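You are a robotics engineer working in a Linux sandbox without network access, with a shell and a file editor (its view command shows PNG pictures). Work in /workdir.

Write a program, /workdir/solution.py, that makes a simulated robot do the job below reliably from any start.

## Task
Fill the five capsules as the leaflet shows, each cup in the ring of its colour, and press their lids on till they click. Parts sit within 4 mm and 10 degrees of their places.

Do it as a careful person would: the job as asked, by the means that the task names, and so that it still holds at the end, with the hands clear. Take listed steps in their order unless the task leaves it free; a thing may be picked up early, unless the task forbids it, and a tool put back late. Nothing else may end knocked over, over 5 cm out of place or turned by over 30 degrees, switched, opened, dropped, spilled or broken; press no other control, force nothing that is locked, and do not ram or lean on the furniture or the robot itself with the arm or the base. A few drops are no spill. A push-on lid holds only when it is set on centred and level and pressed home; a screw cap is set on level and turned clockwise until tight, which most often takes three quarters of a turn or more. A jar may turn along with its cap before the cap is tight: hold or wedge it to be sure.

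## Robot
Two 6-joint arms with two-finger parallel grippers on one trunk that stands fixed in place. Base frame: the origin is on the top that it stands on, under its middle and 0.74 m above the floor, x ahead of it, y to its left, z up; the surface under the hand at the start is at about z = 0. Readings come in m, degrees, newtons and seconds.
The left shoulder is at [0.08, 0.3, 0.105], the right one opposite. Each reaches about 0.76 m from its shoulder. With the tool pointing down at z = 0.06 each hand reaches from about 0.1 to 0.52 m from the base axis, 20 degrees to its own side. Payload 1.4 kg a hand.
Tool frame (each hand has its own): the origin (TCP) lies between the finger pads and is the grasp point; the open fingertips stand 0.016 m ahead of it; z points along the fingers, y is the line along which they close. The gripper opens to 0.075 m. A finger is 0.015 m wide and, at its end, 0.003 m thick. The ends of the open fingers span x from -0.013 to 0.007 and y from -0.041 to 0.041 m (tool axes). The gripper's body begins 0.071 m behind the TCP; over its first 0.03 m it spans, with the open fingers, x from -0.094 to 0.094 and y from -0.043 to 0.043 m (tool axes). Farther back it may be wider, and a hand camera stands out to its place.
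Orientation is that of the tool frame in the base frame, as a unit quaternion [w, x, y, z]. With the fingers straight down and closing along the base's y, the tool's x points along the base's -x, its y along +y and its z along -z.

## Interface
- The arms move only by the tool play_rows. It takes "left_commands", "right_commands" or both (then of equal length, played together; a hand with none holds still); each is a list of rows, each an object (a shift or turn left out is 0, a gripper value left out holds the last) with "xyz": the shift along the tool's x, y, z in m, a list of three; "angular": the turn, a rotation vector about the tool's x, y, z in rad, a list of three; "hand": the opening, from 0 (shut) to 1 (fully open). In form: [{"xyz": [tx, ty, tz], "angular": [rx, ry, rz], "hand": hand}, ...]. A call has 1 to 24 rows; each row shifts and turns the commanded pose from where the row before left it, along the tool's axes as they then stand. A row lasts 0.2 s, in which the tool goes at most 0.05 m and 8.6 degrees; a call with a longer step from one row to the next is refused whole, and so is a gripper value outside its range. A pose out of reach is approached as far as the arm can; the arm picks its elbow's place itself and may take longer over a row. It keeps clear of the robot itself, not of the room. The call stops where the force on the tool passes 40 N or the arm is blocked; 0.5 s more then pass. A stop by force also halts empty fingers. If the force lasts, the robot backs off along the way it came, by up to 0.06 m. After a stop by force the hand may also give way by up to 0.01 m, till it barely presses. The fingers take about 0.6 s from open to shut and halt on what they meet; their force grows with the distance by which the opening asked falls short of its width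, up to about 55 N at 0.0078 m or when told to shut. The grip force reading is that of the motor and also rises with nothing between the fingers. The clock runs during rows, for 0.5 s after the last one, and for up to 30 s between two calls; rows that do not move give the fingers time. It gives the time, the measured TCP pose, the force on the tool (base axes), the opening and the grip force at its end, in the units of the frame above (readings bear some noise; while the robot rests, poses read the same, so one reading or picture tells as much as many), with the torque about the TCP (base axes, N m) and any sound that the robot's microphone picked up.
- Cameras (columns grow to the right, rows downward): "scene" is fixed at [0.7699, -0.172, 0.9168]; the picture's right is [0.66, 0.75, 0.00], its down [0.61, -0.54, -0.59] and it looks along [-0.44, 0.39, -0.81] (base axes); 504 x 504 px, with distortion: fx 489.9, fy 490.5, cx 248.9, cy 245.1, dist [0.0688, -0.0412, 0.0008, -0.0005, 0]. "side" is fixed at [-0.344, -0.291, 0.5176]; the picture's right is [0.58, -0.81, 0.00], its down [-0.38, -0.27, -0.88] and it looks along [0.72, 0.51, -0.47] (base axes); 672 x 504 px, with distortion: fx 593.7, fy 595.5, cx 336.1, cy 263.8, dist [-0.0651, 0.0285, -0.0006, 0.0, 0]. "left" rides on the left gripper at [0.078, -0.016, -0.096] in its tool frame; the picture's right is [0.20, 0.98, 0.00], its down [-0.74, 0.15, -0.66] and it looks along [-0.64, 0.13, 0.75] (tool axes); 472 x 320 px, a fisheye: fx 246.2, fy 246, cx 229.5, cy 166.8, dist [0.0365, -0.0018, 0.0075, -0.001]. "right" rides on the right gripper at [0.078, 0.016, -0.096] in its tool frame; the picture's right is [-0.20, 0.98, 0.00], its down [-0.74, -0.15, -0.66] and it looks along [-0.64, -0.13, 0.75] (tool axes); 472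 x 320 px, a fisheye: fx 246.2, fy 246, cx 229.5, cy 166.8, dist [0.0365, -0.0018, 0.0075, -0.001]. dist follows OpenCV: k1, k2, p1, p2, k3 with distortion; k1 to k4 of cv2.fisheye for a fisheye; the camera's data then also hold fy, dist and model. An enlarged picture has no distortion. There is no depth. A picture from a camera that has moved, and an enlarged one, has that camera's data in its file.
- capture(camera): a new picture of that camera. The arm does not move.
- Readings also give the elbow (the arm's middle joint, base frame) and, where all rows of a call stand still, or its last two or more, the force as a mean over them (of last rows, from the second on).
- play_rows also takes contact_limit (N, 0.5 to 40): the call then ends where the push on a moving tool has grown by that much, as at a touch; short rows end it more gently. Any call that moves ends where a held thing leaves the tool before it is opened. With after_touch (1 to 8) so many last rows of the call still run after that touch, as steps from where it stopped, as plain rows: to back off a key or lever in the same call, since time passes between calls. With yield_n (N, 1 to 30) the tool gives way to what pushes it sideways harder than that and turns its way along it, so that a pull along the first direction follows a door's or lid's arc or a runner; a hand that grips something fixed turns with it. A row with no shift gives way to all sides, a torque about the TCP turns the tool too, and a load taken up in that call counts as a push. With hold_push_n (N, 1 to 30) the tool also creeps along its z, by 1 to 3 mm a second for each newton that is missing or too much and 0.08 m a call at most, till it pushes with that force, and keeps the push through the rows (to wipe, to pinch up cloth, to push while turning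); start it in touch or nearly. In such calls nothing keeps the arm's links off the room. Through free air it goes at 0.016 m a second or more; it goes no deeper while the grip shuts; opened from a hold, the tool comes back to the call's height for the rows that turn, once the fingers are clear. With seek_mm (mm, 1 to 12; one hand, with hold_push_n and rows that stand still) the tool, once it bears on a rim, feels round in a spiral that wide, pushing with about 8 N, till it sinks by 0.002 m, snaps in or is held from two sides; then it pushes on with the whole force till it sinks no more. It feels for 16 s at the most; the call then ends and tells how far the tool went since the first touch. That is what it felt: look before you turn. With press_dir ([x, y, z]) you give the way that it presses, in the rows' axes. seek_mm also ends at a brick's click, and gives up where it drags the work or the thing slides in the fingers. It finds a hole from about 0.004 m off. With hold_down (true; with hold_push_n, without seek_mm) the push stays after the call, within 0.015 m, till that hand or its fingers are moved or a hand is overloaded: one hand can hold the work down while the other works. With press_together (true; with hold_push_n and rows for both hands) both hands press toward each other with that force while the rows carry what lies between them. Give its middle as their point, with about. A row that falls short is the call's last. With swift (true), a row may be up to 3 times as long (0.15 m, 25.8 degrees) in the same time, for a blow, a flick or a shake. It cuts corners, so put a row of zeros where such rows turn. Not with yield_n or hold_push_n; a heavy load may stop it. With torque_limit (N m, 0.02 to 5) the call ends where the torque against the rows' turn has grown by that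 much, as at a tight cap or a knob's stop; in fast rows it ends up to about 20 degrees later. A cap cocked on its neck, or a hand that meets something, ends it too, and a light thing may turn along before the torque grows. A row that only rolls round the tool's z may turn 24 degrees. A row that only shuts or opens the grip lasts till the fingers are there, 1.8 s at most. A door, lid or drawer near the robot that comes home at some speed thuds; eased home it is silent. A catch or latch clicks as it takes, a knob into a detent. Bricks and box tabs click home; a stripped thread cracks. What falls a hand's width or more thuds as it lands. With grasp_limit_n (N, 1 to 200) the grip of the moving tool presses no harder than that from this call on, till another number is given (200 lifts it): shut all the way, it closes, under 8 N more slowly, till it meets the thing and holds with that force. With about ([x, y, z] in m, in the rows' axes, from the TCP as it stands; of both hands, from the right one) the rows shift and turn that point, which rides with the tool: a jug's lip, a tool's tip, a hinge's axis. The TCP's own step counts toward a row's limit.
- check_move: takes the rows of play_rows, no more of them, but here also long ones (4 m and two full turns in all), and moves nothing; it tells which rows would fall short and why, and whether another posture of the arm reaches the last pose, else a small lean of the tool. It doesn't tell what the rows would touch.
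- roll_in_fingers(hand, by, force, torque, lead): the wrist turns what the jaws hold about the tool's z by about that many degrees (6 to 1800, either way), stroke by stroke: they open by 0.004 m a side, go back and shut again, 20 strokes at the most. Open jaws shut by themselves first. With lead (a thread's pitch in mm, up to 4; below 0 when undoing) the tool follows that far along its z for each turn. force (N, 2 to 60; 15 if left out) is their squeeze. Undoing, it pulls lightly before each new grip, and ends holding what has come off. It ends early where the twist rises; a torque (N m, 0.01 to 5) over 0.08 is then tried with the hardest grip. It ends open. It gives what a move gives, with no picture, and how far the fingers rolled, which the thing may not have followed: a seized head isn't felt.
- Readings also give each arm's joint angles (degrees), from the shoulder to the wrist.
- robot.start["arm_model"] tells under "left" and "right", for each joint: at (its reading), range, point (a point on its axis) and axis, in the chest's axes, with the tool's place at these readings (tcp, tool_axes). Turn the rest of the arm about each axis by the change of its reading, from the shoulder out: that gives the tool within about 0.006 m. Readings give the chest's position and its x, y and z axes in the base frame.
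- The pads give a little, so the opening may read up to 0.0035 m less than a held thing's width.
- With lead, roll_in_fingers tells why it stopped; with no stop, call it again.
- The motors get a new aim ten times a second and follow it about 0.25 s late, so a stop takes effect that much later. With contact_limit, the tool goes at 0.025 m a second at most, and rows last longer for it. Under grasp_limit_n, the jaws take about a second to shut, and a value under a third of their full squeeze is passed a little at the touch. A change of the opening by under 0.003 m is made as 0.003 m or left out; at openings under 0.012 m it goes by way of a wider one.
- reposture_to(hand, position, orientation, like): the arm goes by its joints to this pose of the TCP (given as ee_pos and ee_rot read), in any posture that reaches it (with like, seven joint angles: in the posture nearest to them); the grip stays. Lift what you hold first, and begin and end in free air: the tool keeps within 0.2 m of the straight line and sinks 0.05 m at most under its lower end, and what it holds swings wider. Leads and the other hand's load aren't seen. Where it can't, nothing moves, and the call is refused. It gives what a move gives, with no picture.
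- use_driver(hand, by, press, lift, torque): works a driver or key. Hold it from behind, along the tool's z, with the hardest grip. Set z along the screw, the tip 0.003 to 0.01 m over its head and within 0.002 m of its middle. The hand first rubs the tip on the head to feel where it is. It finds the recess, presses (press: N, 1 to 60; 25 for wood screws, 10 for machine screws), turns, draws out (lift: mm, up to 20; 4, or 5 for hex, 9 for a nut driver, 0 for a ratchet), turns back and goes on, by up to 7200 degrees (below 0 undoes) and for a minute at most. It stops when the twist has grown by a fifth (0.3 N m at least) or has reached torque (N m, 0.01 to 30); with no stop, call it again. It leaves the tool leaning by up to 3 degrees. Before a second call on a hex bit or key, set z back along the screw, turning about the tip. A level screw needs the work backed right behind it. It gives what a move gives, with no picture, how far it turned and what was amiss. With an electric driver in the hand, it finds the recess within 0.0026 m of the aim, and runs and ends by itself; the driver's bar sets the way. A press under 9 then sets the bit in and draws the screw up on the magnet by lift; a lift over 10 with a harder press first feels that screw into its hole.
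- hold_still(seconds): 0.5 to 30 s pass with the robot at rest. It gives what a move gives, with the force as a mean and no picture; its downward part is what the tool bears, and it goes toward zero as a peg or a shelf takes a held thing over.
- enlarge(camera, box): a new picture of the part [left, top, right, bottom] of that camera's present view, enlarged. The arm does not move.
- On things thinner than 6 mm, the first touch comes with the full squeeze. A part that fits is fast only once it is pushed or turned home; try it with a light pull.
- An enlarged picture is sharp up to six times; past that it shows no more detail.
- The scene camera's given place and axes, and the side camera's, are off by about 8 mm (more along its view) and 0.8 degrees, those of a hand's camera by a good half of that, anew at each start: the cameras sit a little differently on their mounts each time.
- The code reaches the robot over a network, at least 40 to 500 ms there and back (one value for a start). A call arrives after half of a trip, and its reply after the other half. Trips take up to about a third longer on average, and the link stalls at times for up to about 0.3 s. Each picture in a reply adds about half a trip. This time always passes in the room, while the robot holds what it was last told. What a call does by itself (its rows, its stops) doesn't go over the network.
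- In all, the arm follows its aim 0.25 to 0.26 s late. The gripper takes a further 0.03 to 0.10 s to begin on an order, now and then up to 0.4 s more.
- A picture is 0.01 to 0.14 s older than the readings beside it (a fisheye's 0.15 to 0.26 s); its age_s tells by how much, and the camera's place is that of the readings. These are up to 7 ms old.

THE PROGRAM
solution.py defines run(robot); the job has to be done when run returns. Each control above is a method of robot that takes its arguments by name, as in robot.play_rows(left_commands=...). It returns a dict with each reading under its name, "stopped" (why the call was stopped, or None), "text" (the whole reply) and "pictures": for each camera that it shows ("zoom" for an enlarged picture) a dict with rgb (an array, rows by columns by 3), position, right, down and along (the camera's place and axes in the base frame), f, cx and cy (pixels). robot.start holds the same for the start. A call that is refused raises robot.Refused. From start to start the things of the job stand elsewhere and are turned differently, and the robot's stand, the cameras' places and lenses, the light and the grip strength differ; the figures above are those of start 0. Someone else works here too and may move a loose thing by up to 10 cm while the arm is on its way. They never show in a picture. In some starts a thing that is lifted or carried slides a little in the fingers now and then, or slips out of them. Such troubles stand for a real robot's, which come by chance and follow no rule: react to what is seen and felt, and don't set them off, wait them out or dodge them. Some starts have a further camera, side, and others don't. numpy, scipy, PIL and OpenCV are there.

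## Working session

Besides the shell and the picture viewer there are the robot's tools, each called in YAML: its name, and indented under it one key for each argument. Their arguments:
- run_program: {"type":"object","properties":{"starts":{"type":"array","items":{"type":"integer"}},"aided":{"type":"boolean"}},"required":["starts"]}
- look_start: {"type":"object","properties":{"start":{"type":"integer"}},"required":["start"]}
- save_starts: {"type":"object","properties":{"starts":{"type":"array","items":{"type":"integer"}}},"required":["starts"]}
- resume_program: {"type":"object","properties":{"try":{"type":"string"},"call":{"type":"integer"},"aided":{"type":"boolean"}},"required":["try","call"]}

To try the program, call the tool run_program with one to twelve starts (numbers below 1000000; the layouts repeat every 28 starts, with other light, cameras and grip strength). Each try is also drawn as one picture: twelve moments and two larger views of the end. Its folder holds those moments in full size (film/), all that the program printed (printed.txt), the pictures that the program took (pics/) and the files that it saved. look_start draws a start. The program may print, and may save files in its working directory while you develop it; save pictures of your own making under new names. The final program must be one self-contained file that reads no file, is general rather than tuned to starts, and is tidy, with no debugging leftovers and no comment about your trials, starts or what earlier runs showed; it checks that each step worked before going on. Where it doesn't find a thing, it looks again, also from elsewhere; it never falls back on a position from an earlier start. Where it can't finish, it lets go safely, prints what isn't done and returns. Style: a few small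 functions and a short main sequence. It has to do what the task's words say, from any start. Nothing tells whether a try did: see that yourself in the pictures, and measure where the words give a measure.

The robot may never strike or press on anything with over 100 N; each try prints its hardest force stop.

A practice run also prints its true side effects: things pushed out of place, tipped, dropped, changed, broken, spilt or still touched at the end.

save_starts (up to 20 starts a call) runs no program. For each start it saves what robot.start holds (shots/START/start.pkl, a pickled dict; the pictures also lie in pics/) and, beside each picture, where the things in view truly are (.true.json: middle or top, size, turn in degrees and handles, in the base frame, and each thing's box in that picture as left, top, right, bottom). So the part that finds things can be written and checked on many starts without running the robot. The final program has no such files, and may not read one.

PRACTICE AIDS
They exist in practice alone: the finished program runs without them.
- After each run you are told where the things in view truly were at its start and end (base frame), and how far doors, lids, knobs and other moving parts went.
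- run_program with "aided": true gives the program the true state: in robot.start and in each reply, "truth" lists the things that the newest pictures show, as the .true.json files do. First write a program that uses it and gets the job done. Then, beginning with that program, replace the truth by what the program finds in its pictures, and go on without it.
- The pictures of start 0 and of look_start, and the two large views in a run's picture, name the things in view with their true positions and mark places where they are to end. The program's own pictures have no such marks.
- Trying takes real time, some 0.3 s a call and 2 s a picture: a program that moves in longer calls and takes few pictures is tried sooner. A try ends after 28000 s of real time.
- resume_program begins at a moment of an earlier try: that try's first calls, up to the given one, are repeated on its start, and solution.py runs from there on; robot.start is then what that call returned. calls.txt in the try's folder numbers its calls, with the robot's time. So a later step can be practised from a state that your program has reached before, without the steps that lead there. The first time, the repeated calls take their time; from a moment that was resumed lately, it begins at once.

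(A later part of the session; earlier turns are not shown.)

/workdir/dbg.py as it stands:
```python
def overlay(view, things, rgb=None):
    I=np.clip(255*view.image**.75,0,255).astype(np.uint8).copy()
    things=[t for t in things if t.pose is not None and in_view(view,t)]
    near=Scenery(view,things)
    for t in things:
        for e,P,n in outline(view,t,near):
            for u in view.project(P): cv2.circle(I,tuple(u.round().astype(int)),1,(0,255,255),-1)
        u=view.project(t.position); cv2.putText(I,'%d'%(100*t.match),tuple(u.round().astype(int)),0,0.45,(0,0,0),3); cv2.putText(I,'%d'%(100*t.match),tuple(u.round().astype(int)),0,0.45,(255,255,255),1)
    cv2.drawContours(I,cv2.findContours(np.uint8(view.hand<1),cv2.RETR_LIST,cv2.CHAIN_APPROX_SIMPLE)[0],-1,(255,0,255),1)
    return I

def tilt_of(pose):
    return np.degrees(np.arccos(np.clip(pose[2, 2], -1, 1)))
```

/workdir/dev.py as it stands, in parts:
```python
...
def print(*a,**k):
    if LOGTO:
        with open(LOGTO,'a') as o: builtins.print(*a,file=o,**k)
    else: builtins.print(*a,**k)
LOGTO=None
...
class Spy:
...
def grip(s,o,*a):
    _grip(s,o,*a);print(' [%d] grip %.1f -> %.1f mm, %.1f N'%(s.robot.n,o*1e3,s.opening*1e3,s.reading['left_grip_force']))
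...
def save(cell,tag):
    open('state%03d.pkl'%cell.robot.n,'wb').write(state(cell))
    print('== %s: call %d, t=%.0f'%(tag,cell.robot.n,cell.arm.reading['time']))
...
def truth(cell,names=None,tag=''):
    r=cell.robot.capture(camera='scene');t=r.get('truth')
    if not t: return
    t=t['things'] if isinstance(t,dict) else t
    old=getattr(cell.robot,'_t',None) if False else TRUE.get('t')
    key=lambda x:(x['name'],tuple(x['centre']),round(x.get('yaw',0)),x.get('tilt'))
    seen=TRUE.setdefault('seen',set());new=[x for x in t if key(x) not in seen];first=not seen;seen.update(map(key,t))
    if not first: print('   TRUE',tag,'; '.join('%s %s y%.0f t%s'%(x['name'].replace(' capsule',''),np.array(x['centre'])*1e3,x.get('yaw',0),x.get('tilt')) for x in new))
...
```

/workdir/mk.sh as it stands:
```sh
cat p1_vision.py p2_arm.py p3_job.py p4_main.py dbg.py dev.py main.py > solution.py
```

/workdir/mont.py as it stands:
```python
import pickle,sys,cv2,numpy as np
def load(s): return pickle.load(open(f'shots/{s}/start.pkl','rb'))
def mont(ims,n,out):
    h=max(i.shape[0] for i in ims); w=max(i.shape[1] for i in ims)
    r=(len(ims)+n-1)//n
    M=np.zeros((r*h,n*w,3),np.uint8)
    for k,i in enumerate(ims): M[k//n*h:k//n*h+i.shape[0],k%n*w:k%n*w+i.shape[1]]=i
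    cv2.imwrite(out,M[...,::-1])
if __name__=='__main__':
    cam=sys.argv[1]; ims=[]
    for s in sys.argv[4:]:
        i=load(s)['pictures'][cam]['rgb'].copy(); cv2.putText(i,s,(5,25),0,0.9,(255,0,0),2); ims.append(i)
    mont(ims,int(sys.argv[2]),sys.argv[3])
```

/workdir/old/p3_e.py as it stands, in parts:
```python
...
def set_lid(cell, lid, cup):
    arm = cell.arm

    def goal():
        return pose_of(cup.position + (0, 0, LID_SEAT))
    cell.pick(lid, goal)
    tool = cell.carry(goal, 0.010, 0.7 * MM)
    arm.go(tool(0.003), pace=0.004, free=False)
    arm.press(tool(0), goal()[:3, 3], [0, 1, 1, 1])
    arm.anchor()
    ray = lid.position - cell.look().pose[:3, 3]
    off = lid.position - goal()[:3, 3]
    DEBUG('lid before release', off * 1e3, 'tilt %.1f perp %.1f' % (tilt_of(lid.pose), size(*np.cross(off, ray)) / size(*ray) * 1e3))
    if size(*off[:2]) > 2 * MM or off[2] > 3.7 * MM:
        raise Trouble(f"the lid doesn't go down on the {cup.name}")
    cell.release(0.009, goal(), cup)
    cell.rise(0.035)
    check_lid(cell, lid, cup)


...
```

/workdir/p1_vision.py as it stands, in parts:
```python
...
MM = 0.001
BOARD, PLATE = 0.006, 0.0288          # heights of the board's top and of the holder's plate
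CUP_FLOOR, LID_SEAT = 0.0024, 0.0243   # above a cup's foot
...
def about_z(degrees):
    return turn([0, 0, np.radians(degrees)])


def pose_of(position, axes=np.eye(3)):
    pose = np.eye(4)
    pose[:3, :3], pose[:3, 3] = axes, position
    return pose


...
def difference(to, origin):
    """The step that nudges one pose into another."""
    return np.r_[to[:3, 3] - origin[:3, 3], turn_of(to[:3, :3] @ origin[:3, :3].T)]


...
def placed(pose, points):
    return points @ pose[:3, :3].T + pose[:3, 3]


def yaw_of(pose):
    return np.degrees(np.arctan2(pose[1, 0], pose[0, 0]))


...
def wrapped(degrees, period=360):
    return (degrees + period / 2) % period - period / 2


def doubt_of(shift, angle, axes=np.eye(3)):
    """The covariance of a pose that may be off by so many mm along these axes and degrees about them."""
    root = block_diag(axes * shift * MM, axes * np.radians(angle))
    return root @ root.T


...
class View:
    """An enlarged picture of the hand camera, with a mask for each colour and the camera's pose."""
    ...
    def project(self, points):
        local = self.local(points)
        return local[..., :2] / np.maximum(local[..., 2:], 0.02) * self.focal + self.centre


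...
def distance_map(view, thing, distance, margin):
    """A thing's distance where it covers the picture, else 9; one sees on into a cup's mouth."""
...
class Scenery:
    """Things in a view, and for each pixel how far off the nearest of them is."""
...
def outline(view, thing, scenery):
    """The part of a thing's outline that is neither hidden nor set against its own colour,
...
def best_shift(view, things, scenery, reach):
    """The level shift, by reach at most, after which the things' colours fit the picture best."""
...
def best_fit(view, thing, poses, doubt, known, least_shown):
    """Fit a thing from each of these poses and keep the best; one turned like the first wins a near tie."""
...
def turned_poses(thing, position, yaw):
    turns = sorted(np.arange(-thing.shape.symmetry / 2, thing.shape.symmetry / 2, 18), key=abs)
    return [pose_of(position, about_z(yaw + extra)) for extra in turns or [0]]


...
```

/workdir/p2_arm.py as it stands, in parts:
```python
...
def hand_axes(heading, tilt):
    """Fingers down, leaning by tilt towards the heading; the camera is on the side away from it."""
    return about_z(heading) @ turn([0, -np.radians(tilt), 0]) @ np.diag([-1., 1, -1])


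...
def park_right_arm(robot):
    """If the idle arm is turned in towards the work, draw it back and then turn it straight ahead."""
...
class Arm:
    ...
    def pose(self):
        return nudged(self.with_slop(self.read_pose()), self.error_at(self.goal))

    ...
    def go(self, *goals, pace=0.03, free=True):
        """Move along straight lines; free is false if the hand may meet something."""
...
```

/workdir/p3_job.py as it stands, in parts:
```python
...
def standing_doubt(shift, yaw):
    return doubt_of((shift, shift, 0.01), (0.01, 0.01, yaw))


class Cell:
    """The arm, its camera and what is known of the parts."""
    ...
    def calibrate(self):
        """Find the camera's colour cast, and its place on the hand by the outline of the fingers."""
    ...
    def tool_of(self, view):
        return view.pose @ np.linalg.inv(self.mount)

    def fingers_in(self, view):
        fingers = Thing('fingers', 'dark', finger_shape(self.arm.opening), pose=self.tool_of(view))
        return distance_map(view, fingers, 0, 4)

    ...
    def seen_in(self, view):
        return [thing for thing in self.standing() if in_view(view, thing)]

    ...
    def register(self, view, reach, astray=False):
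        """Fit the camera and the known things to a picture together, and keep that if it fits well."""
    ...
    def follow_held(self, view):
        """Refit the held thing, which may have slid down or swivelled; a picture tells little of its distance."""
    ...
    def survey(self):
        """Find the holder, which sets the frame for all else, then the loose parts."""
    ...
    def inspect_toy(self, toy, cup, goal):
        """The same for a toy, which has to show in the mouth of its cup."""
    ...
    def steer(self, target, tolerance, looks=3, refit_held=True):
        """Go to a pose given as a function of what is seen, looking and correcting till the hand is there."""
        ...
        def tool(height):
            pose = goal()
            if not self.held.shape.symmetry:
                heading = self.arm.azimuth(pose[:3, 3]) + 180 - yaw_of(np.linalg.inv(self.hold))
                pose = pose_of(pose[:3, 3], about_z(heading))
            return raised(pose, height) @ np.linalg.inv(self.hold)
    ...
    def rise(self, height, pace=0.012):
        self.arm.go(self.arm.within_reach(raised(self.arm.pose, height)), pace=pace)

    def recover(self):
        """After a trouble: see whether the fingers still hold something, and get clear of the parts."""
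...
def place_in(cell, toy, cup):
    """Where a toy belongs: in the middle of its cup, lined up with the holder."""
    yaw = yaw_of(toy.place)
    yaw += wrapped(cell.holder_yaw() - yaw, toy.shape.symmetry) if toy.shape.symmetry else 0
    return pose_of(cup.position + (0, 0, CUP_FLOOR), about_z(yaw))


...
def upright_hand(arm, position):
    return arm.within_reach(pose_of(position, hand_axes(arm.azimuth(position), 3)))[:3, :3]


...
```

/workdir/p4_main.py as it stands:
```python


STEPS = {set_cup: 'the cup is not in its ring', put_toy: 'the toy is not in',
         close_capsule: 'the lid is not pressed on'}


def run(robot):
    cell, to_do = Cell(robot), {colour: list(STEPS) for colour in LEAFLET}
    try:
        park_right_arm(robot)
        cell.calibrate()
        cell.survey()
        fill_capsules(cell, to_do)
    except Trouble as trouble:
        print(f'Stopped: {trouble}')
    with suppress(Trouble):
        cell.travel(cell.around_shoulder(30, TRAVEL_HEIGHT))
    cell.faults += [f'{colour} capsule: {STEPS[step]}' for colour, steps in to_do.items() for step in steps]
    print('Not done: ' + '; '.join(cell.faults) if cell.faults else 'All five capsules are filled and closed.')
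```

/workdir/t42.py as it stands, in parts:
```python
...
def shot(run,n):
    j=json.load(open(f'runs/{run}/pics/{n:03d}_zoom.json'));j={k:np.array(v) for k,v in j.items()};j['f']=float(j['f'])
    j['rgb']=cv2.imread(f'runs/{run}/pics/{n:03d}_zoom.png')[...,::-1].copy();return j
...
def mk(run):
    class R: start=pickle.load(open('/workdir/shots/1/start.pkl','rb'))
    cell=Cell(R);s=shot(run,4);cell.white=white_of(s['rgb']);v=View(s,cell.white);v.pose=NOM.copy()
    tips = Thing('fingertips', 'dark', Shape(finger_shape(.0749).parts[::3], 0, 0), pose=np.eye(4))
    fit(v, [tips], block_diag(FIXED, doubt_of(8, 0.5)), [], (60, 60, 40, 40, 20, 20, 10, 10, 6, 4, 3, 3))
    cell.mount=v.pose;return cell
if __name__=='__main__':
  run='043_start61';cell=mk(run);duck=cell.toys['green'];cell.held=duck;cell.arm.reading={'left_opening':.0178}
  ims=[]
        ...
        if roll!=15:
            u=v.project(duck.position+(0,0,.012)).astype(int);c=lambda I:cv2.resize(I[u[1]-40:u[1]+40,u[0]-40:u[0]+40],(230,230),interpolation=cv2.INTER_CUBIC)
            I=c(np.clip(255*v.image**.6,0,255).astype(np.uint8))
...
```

View /workdir/v/a.png

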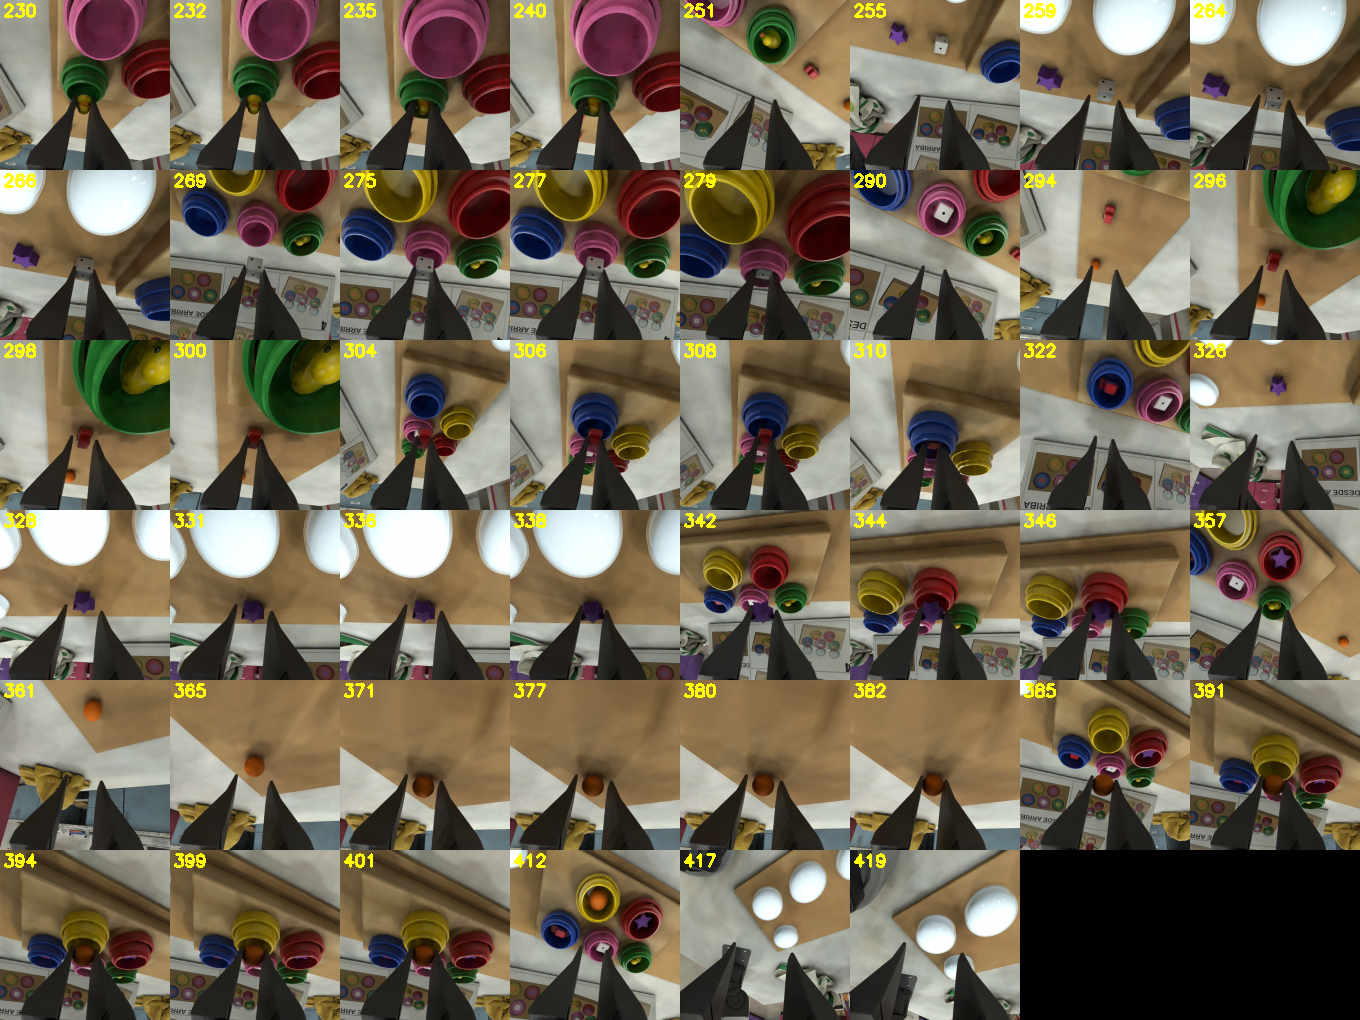

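```bash
cd /workdir && export OMP_NUM_THREADS=1; for d in runs/040_* runs/042_* runs/039_*; do echo $d; grep -B7 "release die" $d/log.txt | grep -E "look|release" | tail -2 | cut -c1-210; grep "inspect die" $d/log.txt; grep -A2 "inspect die" $d/log.txt | grep TRUE; done 2>&1 | head -90
```

```text
runs/040_start34
 [289] look 0.1s miss [ 0.   0.2 -0.1 -0.1  0.4  0.9] jump [-0.  -0.1  0.  -0.1 -0.  -0. ] hold [ 5.3 -0.  28.8 -0.4 -0.1] m0.73  
   release die est [ 0.1 -0.2  4.7  0.1 -0.4 -0.9] true ['[388. 119.  45.] y-135 t1']
   inspect die [-0.1 -0.6 -0.   0.   0.  -0.7] m1.00 s1.00
   TRUE  pink cup [389. 119.  43.] y-166 t0; toy die [388. 119.  40.] y-135 t0
runs/040_start45
 [265] look 0.1s miss [ 1.   0.4  0.4 -0.1  0.   0.1] jump [-0.5 -1.   0.4 -0.  -0.1 -0.1] hold [ 5.4  0.2 28.1 -0.  -0.1] m0.73  
   release die est [-0.9 -0.4  4.1  0.1 -0.  -0.1] true ['[389. 121.  44.] y-136 t1']
   inspect die [ 0.2 -0.1 -0.   0.   0.  -2.6] m1.00 s1.00
   TRUE  pink cup [390. 120.  43.] y-166 t0; toy die [389. 120.  40.] y-138 t0
runs/040_start46
 [256] look 0.2s miss [-0.2 -0.2  0.9 -0.  -0.  -0. ] jump [ 0.5  0.5 -0.   0.  -0.   0.2] hold [ 5.2  0.5 30.8  0.  -0. ] m0.75  
   release die est [0.2 0.2 3.6 0.  0.  0. ] true ['[389. 120.  44.] y-135 t3']
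   inspect die [-0.3  1.1 -0.   0.   0.  -0.2] m1.00 s1.00
   TRUE  pink cup [390. 119.  43.] y-163 t0; toy die [389. 120.  40.] y-136 t0
runs/040_start47
 [278] look 0.2s miss [ 0.5  0.2  1.6 -0.1  0.  -0.1] jump [ 0.1 -0.2  0.  -0.  -0.   0.1] hold [ 5.9 -0.  27.8 -0.  -0.1] m0.75  
   release die est [-0.4 -0.2  2.9  0.1 -0.   0.1] true ['[389. 118.  47.] y-135 t1']
   inspect die [ 0.8 -1.  -0.   0.   0.   1. ] m1.00 s1.00
   TRUE  pink cup [390. 119.  43.] y-165 t0; toy die [390. 118.  40.] y-135 t0
runs/040_start51
 [276] look 0.1s miss [-0.4 -0.  -0.2  0.1 -0.1 -0.2] jump [ 0.3  1.4  0.2 -0.2 -0.1  0.1] hold [ 5.3  0.2 28.1  0.1  0.1] m0.76  
   release die est [ 0.4 -0.1  4.7 -0.1  0.1  0.2] true ['[388. 118.  45.] y-134 t0']
   inspect die [ 0.5 -0.4 -0.   0.   0.   0.6] m1.00 s1.00
   TRUE  toy die [389. 118.  40.] y-134 t0
runs/040_start52
 [267] look 0.1s miss [ 0.3  0.4  0.1  0.9 -0.1  0.7] jump [-0.2 -0.4 -0.1 -0.   0.  -0.1] hold [ 5.   0.3 28.   0.1  0.9] m0.72  
   release die est [-0.4 -0.9  4.4 -0.9  0.1 -0.7] true ['[389. 121.  45.] y-135 t1']
   inspect die [ 0.5  1.4 -0.   0.   0.   2.2] m1.00 s1.00
   TRUE  pink cup [390. 120.  43.] y-161 t0; toy die [389. 121.  40.] y-132 t0
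runs/040_start53
 [274] look 0.1s miss [ 0.2 -0.1  0.7 -0.  -0.2 -0.2] jump [ 0.   0.3  0.1 -0.1 -0.1  0.2] hold [ 5.3  0.2 28.5  0.2 -0. ] m0.74  
   release die est [-0.2  0.1  3.8  0.   0.2  0.2] true ['[389. 121.  44.] y-135 t0']
   inspect die [-0.2  0.1 -0.   0.   0.  -0.9] m1.00 s1.00
   TRUE  pink cup [390. 120.  43.] y-165 t0; toy die [389. 121.  40.] y-135 t0
runs/042_start52
runs/039_start28
 [278] look 0.3s miss [-0.1 -0.4  0.4  0.  -0.1 -0. ] jump [ 0.   0.1  0.1  0.  -0.1 -0.1] hold [ 5.6  0.1 28.6  0.1  0. ] m0.76  
   release die est [ 0.1  0.4  3.6 -0.   0.1  0. ] true ['[391. 121.  40.] y-134 t0']
   inspect die [ 3.   3.8 -0.   0.   0.  -4.1] m1.00 s1.00
   TRUE  pink cup [391. 119.  43.] y-164 t0; toy die [392. 124.  40.] y-139 t0
runs/039_start29
 [292] look 0.3s miss [-0.1 -0.1  0.2  0.7 -0.1 -0.1] jump [-0.1 -0.1  0.   0.  -0.1 -0.1] hold [ 4.7  0.3 28.3  0.1  0.7] m0.71  
   release die est [ 0.1 -0.3  3.8 -0.7  0.1  0.1] true ['[389. 119.  41.] y-135 t0']
   inspect die [ 0.7 -1.2 -0.   0.   0.  -2.1] m1.00 s1.00
   TRUE  pink cup [389. 119.  43.] y-166 t0; toy die [389. 118.  40.] y-137 t0
runs/039_start34
runs/039_start36
 [272] look 0.3s miss [ 0.  -0.3  0.5 -0.6  0.5  0.8] jump [ 0.5  0.9  0.1 -0.1 -0.   0.1] hold [ 5.2 -0.  28.8 -0.5 -0.6] m0.76  
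   release die est [ 0.2  0.6  3.5  0.6 -0.5 -0.8] true ['[390. 119.  42.] y-135 t1']
   inspect die [ 1.3 -0.8 -0.  -0.   0.  -1.3] m1.00 s1.00
   TRUE  toy die [390. 119.  40.] y-135 t0
runs/039_start38
 [285] look 0.2s miss [-0.   0.3  0.2 -0.2  0.1  0.5] jump [ 0.1  0.4 -0.3 -0.1 -0.1  0.1] hold [ 5.2  0.2 28.8 -0.1 -0.2] m0.73  
   release die est [ 0.1 -0.2  3.8  0.2 -0.1 -0.5] true ['[388. 120.  41.] y-136 t1']
   inspect die [ 0.7  1.2 -0.   0.   0.   1.7] m1.00 s1.00
   TRUE  pink cup [389. 120.  43.] y-169 t0; toy die [389. 121.  40.] y-133 t0
runs/039_start40
 [300] look 0.3s miss [ 0.2 -0.9  0.3  0.  -0.2 -0.4] jump [-0.   0.6  0.4 -0.   0.   0.3] hold [ 5.7 -0.1 29.6  0.2  0. ] m0.76  
   release die est [-0.2  0.9  3.7 -0.   0.2  0.4] true ['[388. 120.  40.] y-134 t0']
   inspect die [-0.2  0.4 -0.   0.   0.   2.1] m1.00 s1.00
   TRUE  toy duck [438. 165.  42.] y-135 t0; pink cup [389. 120.  43.] y-167 t0; toy die [389. 120.  40.] y-133 t0
runs/039_start41
 [267] look 0.3s miss [-0.1 -0.9  0.3  0.   0.2 -0.2] jump [ 0.3  1.1 -0.   0.  -0.1  0.1] hold [ 6.1  0.  29.  -0.2  0. ] m0.76  
   release die est [ 0.2  0.9  3.8 -0.  -0.2  0.2] true ['[390. 120.  40.] y-135 t1']
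   inspect die [-0.3  1.4 -0.   0.   0.   3.1] m1.00 s1.00
   TRUE  pink cup [390. 120.  43.] y-166 t0; toy die [389. 121.  40.] y-133 t0
runs/039_start44
 [266] look 0.2s miss [ 0.1  0.5 -0.6 -0.1  0.  -0.7] jump [ 0.1  0.2  0.  -0.  -0.1  0. ] hold [ 5.7 -0.  29.  -0.  -0.1] m0.75  
   release die est [-0.  -0.4  4.6  0.1 -0.   0.7] true ['[389. 118.  40.] y-134 t1']
   inspect die [-0.3  0.4 -0.   0.   0.  -1.5] m1.00 s1.00
   TRUE  pink cup [389. 118.  43.] y-165 t0; toy die [388. 118.  40.] y-137 t0
```

```bash
cd /workdir && export OMP_NUM_THREADS=1; python - <<'E'
import cv2,glob,os,numpy as np,json
from mont import mont
# crops of the pink cup in every picture after the die went in, where the die shows
ims=[]
for run in ('048_start78','048_start79','048_start68'):
    row=[]
    for f in sorted(glob.glob(f'runs/{run}/pics/*_zoom.png')):
        n=int(os.path.basename(f)[:3])
        if n<270: continue
        j=json.load(open(f.replace('.png','.json')))
        if j['along'][2]>-0.7 : continue
        I=cv2.imread(f)[...,::-1].copy();h=cv2.cvtColor(I.astype(np.float32)/255,cv2.COLOR_RGB2HSV)
        m=np.uint8((h[...,0]>315)&(h[...,0]<352)&(h[...,1]>.25))
        c=cv2.findContours(m,cv2.RETR_EXTERNAL,cv2.CHAIN_APPROX_SIMPLE)[0]
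        if not c: continue
        c=max(c,key=cv2.contourArea)
        if cv2.contourArea(c)<4000: continue
        x,y,w,hh=cv2.boundingRect(c);s=max(w,hh)
        C=cv2.resize(I[y:y+s,x:x+s],(230,230),interpolation=cv2.INTER_CUBIC);cv2.putText(C,run[-2:]+':%d'%n,(3,16),0,.55,(255,255,0),2);row.append(C)
    ims+=(row+[row[0]*0]*6)[:6]
mont(ims,6,'v/a.png')
E
```

```text
(no output)
```

View /workdir/v/a.png

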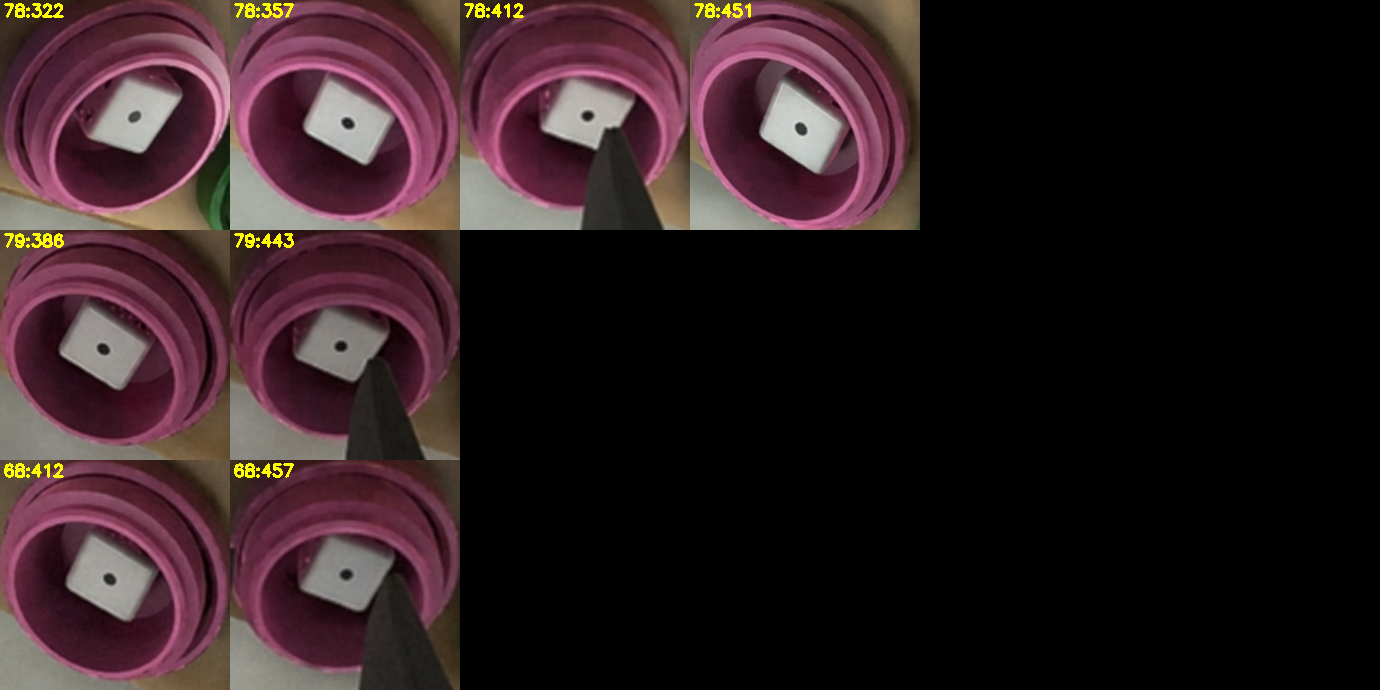

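```bash
cd /workdir && export OMP_NUM_THREADS=1; cat > t44.py <<'E'
exec(open('t42.py').read().split("if __name__")[0])
P=dict(green=(.437,.1677),pink=(.3888,.1195),blue=(.341,.0716),red=(.369,.187),yellow=(.3212,.1398))
END={67:(-1,0),68:(-2,2),69:(-1,-1),70:(-1,0),72:(-1,0),73:(0,1),74:(-1,1),75:(-1,1),77:(-1,0),78:(-2,3),79:(-3,1),80:(-2,0)}
for s in END:
    run='048_start%d'%s;cell=mk(run);cell.arm.reading={'left_opening':.02};out=[]
    ns=[int(os.path.basename(f)[:3]) for f in sorted(glob.glob(f'runs/{run}/pics/*_zoom.png'))]
    for n in ns:
        if n<265 or n>480: continue
        sh=shot(run,n)
        if sh['along'][2]>-.65 or np.linalg.norm(sh['position'][:2]-(.35,.17))>.11 or sh['position'][2]<.19: continue
        v=View(sh,cell.white)
        for c in P:
            cell.rings[c].pose=pose_of((*P[c],PLATE));cell.cups[c].pose=pose_of((*P[c],PLATE))
        cell.doubt=block_diag(*[standing_doubt(.5,1)]*len(cell.things),doubt_of(6,3))
        v.hand=cell.fingers_in(v)
        if not cell.register(v,.04,True): continue
        cell.register(v,.002)
        cup=cell.cups['pink'];toy=cell.toys['pink']
        if cup.match<.4: continue
        goal=pose_of(cup.position+(0,0,CUP_FLOOR),about_z(-135))
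        top,known=replace(toy,shape=toy.shape.top(),pose=goal),cell.seen_in(v)
        pos=top.position+best_shift(v,[top],Scenery(v,known),.009)
        best_fit(v,top,turned_poses(top,pos,-135),doubt_of((3,3,.3),(.3,.3,15)),known,.3)
        if top.match>.4: out.append('%d:(%.1f,%.1f)'%(n,*difference(top.pose,goal)[:2]*1e3))
    print(s,END[s],' '.join(out))
E
time python t44.py
```

```text
67 (-1, 0) 331:(0.4,0.1) 364:(0.8,0.2) 398:(0.1,-0.7) 447:(0.8,-0.3)Traceback (most recent call last):
  File "/workdir/t44.py", line 5, in <module>
    run='048_start%d'%s;cell=mk(run);cell.arm.reading={'left_opening':.02};out=[]
                             ~~^^^^^
  File "<string>", line 10, in mk
  File "<string>", line 5, in shot
FileNotFoundError: [Errno 2] No such file or directory: 'runs/048_start68/pics/004_zoom.json'

real	0m2.084s
user	0m1.965s
sys	0m0.069s
```

```bash
cd /workdir && export OMP_NUM_THREADS=1; sed -i "s|s=shot(run,4);|s=shot(run,int(os.path.basename(sorted(glob.glob(f'runs/{run}/pics/*_zoom.png'))[0])[:3]));|" t42.py; time python t44.py
```

```text
67 (-1, 0) 331:(0.4,0.1) 364:(0.8,0.2) 398:(0.1,-0.7) 447:(0.8,-0.3)
68 (-2, 2) 337:(-1.3,2.1) 412:(-1.7,1.6) 457:(-0.9,1.9)
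69 (-1, -1) 328:(0.5,-0.4) 365:(0.8,-0.3) 398:(0.3,-1.3) 433:(0.7,-0.7) 440:(0.5,-0.9) 479:(0.1,-1.2)
70 (-1, 0) 324:(-0.4,-0.5) 361:(-0.0,-0.2) 396:(-0.7,-1.3) 437:(0.1,-0.6) 449:(0.8,0.7) 480:(-0.8,-1.3)
72 (-1, 0) 305:(0.8,0.0) 349:(1.0,0.3) 391:(0.5,-0.8) 439:(0.9,-0.1) 478:(0.1,-0.9)
73 (0, 1) 299:(0.5,0.0) 349:(0.7,0.3) 378:(0.2,-0.6) 424:(0.8,0.1) 477:(0.1,-0.6) 479:(0.3,-0.6)
74 (-1, 1) 289:(0.2,0.2) 324:(0.4,0.3) 356:(-0.1,-0.5) 411:(0.4,0.4) 441:(-0.4,-0.7)
75 (-1, 1) 311:(0.6,1.2) 349:(0.8,1.4) 383:(0.3,0.4) 427:(0.7,0.8) 466:(0.0,0.2)
77 (-1, 0) 303:(-0.6,0.5) 337:(-0.5,0.9) 371:(-0.8,-0.2) 434:(-0.1,0.4) 447:(0.3,0.3) 455:(0.3,0.4)
78 (-2, 3) 290:(-0.6,2.8) 322:(-0.4,3.2) 357:(-1.1,2.3) 412:(-0.2,2.4) 451:(-0.9,2.0)
79 (-3, 1) 306:(-1.2,0.4) 349:(-1.3,0.6) 386:(-1.5,-0.4) 443:(-0.6,0.1)
80 (-2, 0) 321:(-0.1,0.4) 360:(-0.1,0.4) 392:(-0.6,-0.3) 438:(0.3,0.4)
real	0m23.280s
user	0m22.779s
sys	0m0.224s
```

```bash
cd /workdir && export OMP_NUM_THREADS=1; cat > t45.py <<'E'
exec(open('t42.py').read().split("if __name__")[0])
P=dict(green=(.437,.1677),pink=(.3888,.1195),blue=(.341,.0716),red=(.369,.187),yellow=(.3212,.1398))
INS={67:331,68:337,69:328,70:324,72:305,73:299,74:289,75:311,77:303,78:290,79:306,80:321}
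ims=[]
for s in INS:
    run='048_start%d'%s;cell=mk(run);cell.arm.reading={'left_opening':.0176};out=[]
    ns=[int(os.path.basename(f)[:3]) for f in sorted(glob.glob(f'runs/{run}/pics/*_zoom.png'))]
    ns=[n for n in ns if n<INS[s]][-9:];ns=[n for n in ns if np.linalg.norm(shot(run,n)['position'][:2]-(.32,.19))<.05]
    die=cell.toys['pink'];cell.hold=None;print(s)
    for n in ns:
        sh=shot(run,n);v=View(sh,cell.white)
        for c in P:
            cell.rings[c].pose=pose_of((*P[c],PLATE));cell.cups[c].pose=pose_of((*P[c],PLATE))
        cell.doubt=block_diag(*[standing_doubt(.5,1)]*len(cell.things),doubt_of(6,3));cell.held=die
        if cell.hold is None:
            tilt=np.degrees(np.arccos(-cell.tool_of(v)[2,2]));axes=hand_axes(0,tilt);cell.hold=np.linalg.inv(pose_of((die.shape.grip-axes@(.8,0,16))*MM,axes))
        die.pose=cell.tool_of(v)@cell.hold
        v.hand=np.minimum(cell.fingers_in(v),distance_map(v,die,0,5))
        if not cell.register(v,.04,True): print('  no',n);continue
        cell.register(v,.002);tool=cell.tool_of(v)
        if n==ns[0]:
            tilt=np.degrees(np.arccos(-tool[2,2]));axes=hand_axes(0,tilt);cell.hold=np.linalg.inv(pose_of((die.shape.grip-axes@(.8,0,16))*MM,axes))
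        die.pose=tool@cell.hold;ax=about_z(yaw_of(tool))
        if n!=ns[-1] and tool[2,3]>.075:
            for k in range(2): cell.follow_held(v)
        print('  ',n,'hold',cell.hold[:3,3]*1e3,'m%.2f'%die.match,'tilt %.1f'%np.degrees(np.arccos(-tool[2,2])),'die-cup (tool ax)',(die.position-cell.cups['pink'].position-(0,0,CUP_FLOOR))@ax*1e3,'pitch',np.degrees(die.pose[:3,2]@ax)[:2])
        if s in(68,78,79,74) and n in (ns[0],ns[-2],ns[-1]):
            u=v.project(die.position+(0,0,.012)).astype(int);c=lambda I:cv2.resize(I[u[1]-60:u[1]+60,u[0]-60:u[0]+60],(230,230),interpolation=cv2.INTER_CUBIC)
            I=c(np.clip(255*v.image**.6,0,255).astype(np.uint8));v.hand=cell.fingers_in(v)
            for e,Q,nn in outline(v,die,Scenery(v,[])):
                for q in (v.project(Q)-u+60.5)*230/120-.5: cv2.circle(I,tuple(q.round().astype(int)),1,(0,255,255),-1)
            cv2.putText(I,'%d:%d'%(s,n),(3,16),0,.55,(255,255,0),2);ims.append(I)
mont(ims,6,'v/a.png')
E
time python t45.py
```

```text
67
   311 hold [ 5.1  0.  28.3] m0.18 tilt 19.5 die-cup (tool ax) [-0.3 -1.6 70. ] pitch [-0.   0.2]
   314 hold [ 5.4  0.2 28.8] m0.84 tilt 20.2 die-cup (tool ax) [-0.4  2.  31.6] pitch [0.7 0.2]
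   316 hold [ 5.4  0.3 28.8] m0.78 tilt 19.9 die-cup (tool ax) [-0.1  1.  29.8] pitch [0.4 0.4]
   318 hold [ 5.4  0.3 28.8] m0.78 tilt 19.7 die-cup (tool ax) [ 0.2 -1.7  4.1] pitch [ 0.2 -0.1]
   320 hold [ 5.4  0.3 28.8] m0.78 tilt 19.9 die-cup (tool ax) [-0.4  0.4  4.2] pitch [ 0.4 -0.7]
68
   317 hold [ 5.1  0.  28.3] m0.27 tilt 19.4 die-cup (tool ax) [ 0.9 -0.4 70.8] pitch [-0.   0.5]
   319 hold [ 5.2 -0.1 28.3] m0.73 tilt 20.2 die-cup (tool ax) [-0.4  2.3 29.8] pitch [0.7 0.8]
   321 hold [ 5.2 -0.1 28.3] m0.73 tilt 20.0 die-cup (tool ax) [ 0.3  0.2 29.8] pitch [0.5 1.3]
   323 hold [ 5.2 -0.1 28.3] m0.73 tilt 20.1 die-cup (tool ax) [-0.2 -1.4  4.8] pitch [0.6 0.8]
   327 hold [ 5.2 -0.1 28.3] m0.73 tilt 20.0 die-cup (tool ax) [0.7 0.5 4.7] pitch [0.5 0.4]
69
   311 hold [ 5.   0.  28.3] m0.00 tilt 19.0 die-cup (tool ax) [ 0.4 -0.4 68.6] pitch [-0.   0.1]
   314 hold [ 4.8 -0.  27.6] m0.74 tilt 20.3 die-cup (tool ax) [-0.2  1.4 31.3] pitch [ 1.3 -0. ]
   316 hold [ 4.8 -0.  27.6] m0.74 tilt 20.1 die-cup (tool ax) [ 0.1  0.8 30.2] pitch [1.1 0.1]
   318 hold [ 4.8 -0.  27.6] m0.74 tilt 20.0 die-cup (tool ax) [-0.1  0.8  4.1] pitch [0.9 0. ]
70
   304 hold [ 5.   0.  28.3] m0.26 tilt 19.0 die-cup (tool ax) [ 0.9 -0.2 69.4] pitch [-0.  -1.1]
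   307 hold [ 5.1  0.1 28.5] m0.73 tilt 19.6 die-cup (tool ax) [ 0.3  2.5 30.8] pitch [ 0.6 -0.6]
   309 hold [ 5.1  0.1 28.5] m0.73 tilt 19.5 die-cup (tool ax) [ 0.7  0.8 30.8] pitch [ 0.5 -0.1]
   312 hold [ 5.1  0.1 28.5] m0.73 tilt 19.6 die-cup (tool ax) [ 1.5 -0.3  4. ] pitch [ 0.6 -0.5]
   314 hold [ 5.1  0.1 28.5] m0.73 tilt 19.8 die-cup (tool ax) [1.  0.8 4.2] pitch [ 0.7 -0.7]
72
   285 hold [ 5.   0.  28.3] m0.00 tilt 18.8 die-cup (tool ax) [ 1.1 -0.2 72. ] pitch [-0.  -0.8]
   288 hold [ 4.9  0.1 28. ] m0.73 tilt 19.6 die-cup (tool ax) [ 1.   0.3 29.9] pitch [0.8 0. ]
   290 hold [ 4.9  0.1 28. ] m0.73 tilt 20.3 die-cup (tool ax) [-0.4  0.4  2.7] pitch [ 1.4 -0.2]
   295 hold [ 4.9  0.1 28. ] m0.73 tilt 20.5 die-cup (tool ax) [-0.5 -0.   4.8] pitch [ 1.7 -0.2]
73
   282 hold [ 5.2  0.  28.2] m0.12 tilt 19.7 die-cup (tool ax) [-1.   1.3 69.5] pitch [-0.  -0.5]
   284 hold [ 5.4  0.3 28.8] m0.76 tilt 20.3 die-cup (tool ax) [-0.   1.7 30. ] pitch [ 0.5 -0.5]
   286 hold [ 5.4  0.3 28.8] m0.74 tilt 20.2 die-cup (tool ax) [ 0.2  0.3 30. ] pitch [ 0.3 -0.1]
   289 hold [ 5.4  0.3 28.8] m0.74 tilt 20.1 die-cup (tool ax) [-0.4  0.2  4. ] pitch [ 0.3 -0.2]
74
   273 hold [ 5.1  0.  28.3] m0.27 tilt 19.5 die-cup (tool ax) [-0.3  0.6 69.7] pitch [-0.  -0.3]
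   276 hold [ 5.   0.3 28. ] m0.71 tilt 20.3 die-cup (tool ax) [ 1.   0.5 30.4] pitch [ 0.7 -0.4]
   278 hold [ 5.   0.3 28. ] m0.71 tilt 20.3 die-cup (tool ax) [0.6 0.4 5.1] pitch [ 0.8 -0.4]
75
   294 hold [ 5.1  0.  28.3] m0.00 tilt 19.5 die-cup (tool ax) [ 1.2  0.2 68.6] pitch [-0.  -0.5]
   296 hold [ 5.3  0.2 28.6] m0.73 tilt 20.2 die-cup (tool ax) [-0.6  1.9 29.4] pitch [0.6 0.1]
   298 hold [ 5.3  0.2 28.6] m0.73 tilt 20.1 die-cup (tool ax) [-0.2  0.  29.4] pitch [0.5 0.6]
   300 hold [ 5.3  0.2 28.6] m0.73 tilt 20.3 die-cup (tool ax) [-0.4 -0.7  4.2] pitch [0.6 0.1]
77
   287 hold [ 5.1  0.  28.3] m0.25 tilt 19.5 die-cup (tool ax) [-0.1 -0.3 71.7] pitch [-0. -1.]
   290 hold [ 5.1  0.2 28.1] m0.71 tilt 19.9 die-cup (tool ax) [ 0.4  0.6 29.7] pitch [ 0.4 -0. ]
   292 hold [ 5.1  0.2 28.1] m0.71 tilt 20.0 die-cup (tool ax) [1.  0.6 4. ] pitch [ 0.5 -0.7]
78
   269 hold [ 5.2  0.  28.3] m0.00 tilt 19.5 die-cup (tool ax) [-2.4 -1.7 69.6] pitch [-0.  -0.5]
   275 hold [ 5.7  0.3 29.7] m0.75 tilt 20.0 die-cup (tool ax) [-0.9  1.1 28.3] pitch [ 0.4 -0.1]
   277 hold [ 5.8  0.3 29.7] m0.75 tilt 20.1 die-cup (tool ax) [-0.5  0.1 29.4] pitch [0.4 0.1]
   279 hold [ 5.8  0.3 29.7] m0.75 tilt 20.3 die-cup (tool ax) [ 0.6 -0.7  3.4] pitch [0.6 0.1]
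79
   291 hold [ 5.   0.  28.3] m0.00 tilt 18.9 die-cup (tool ax) [ 1.1  1.6 69.6] pitch [-0.  -0.6]
  no 293
  no 295
80
   299 hold [ 5.1  0.  28.3] m0.26 tilt 19.2 die-cup (tool ax) [ 0.4  0.4 69.9] pitch [-0.  -1.1]
   304 hold [ 4.8  0.1 27.6] m0.74 tilt 20.1 die-cup (tool ax) [ 0.6  1.7 30.6] pitch [ 0.8 -1.1]
   306 hold [ 4.9  0.1 27.6] m0.74 tilt 20.0 die-cup (tool ax) [ 0.7  0.1 30.6] pitch [ 0.7 -0.6]
   308 hold [ 4.9  0.1 27.6] m0.74 tilt 20.4 die-cup (tool ax) [0.6 2.3 4.9] pitch [ 1.1 -1.1]
   310 hold [ 4.9  0.1 27.6] m0.74 tilt 20.2 die-cup (tool ax) [1.  0.5 5. ] pitch [ 1.  -0.6]
real	0m16.010s
user	0m15.853s
sys	0m0.160s
```

View /workdir/v/a.png

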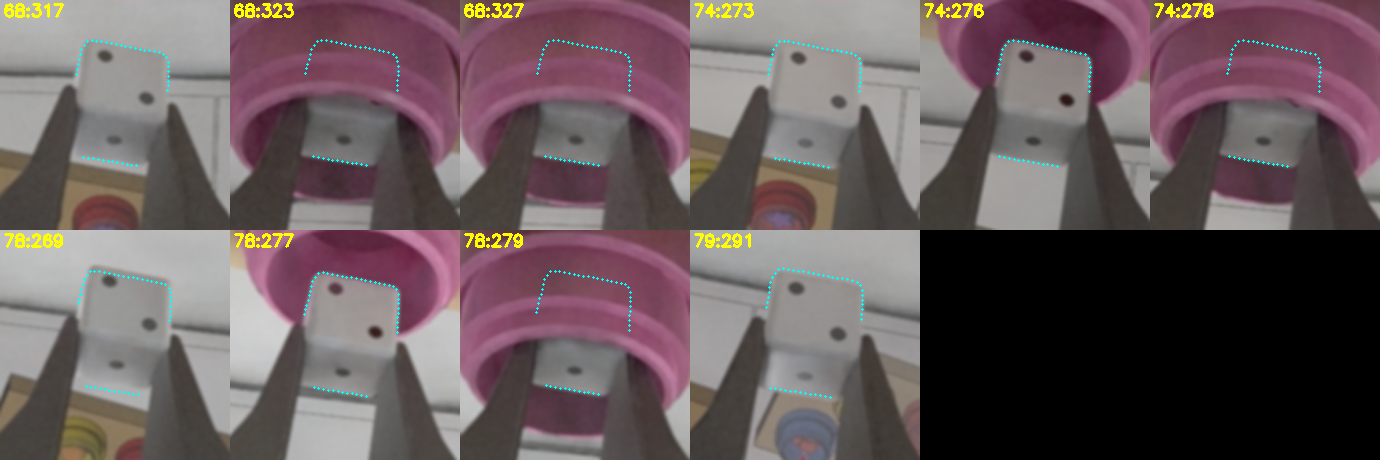

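```bash
cd /workdir && export OMP_NUM_THREADS=1; cat > main.py <<'E'
_run=run;_attempt=attempt;_survey=Cell.survey
def attempt(cell,step,c):
    ok=_attempt(cell,step,c);truth(cell);save(cell,'%s %s %s'%(step.__name__,c,ok));return ok
def tr(cell,*w):
    T=cell.robot.truth;T=T['things'] if isinstance(T,dict) else T
    return next((np.r_[np.array(x['centre'])*1e3,x['yaw'],x['tilt']] for x in T if all(q in x['name'] for q in w)),np.full(5,np.nan))
def drag(cell, toy, cup, a, b, depth):
    arm, axes = cell.arm, upright_hand(cell.arm, cup.position + (0, 0, 0.05))
    def tips(o, height):
        p=place_in(cell, toy, cup)
        top = placed(p,np.array([-.002*(toy.name=='car'),0,0])) + (0, 0, toy.shape.height * MM + height) + o
        return pose_of(top - axes @ (0.001, 0, 0.016), axes)
    arm.grip(0)
    cell.steer(lambda: tips(a, 0.008), 1 * MM)
    arm.go(tips(a, -depth), tips(b, -depth), tips(b, 0.008), pace=0.002, free=False)
    cell.rise(0.02)
def run(robot):
    global LOGTO;LOGTO='log.txt'
    R=Spy(robot);cell=Cell(R);park_right_arm(R);cell.calibrate();cell.survey()
    cs=('pink','blue','red');rng=np.random.default_rng(int(abs(robot.start['left_ee_pos'][0])*1e5))
    for c in cs: attempt(cell,set_cup,c)
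    for c in cs:
        attempt(cell,put_toy,c);toy,cup=cell.toys[c],cell.cups[c]
        if not toy.settled: continue
        def ins():
            e=cell.inspect_toy(toy,cup,place_in(cell,toy,cup));t=tr(cell,toy.name);u=tr(cell,c,'cup')
            return np.r_[e[:2],0]*MM,'(%.1f,%.1f,%.0f|%d,%d,%d t%d)'%(*e[:2],e[5],*np.nan_to_num(np.r_[(t-u)[:2],wrapped(t[3]+135,toy.shape.symmetry),t[4]],nan=99))
        try:
            o,s=ins();out=[toy.name,s]
            for depth in (.002,.003,.004):
                for k in (0,1):
                    goal=about_z(rng.uniform(0,360))@(.004,0,0) if k==0 else np.zeros(3)
                    if not np.isfinite(o).all(): break
                    drag(cell,toy,cup,o,goal,depth);o,s=ins();out.append('\n  d%d>%.1f,%.1f '%(depth*1e3,*goal[:2]*1e3)+s if k==0 else ' >0 '+s)
        except Trouble as e: out.append(str(e));cell.recover()
        builtins.print(''.join(out))
E
sh mk.sh; python -c "import solution"
```

```text
(no output)
```

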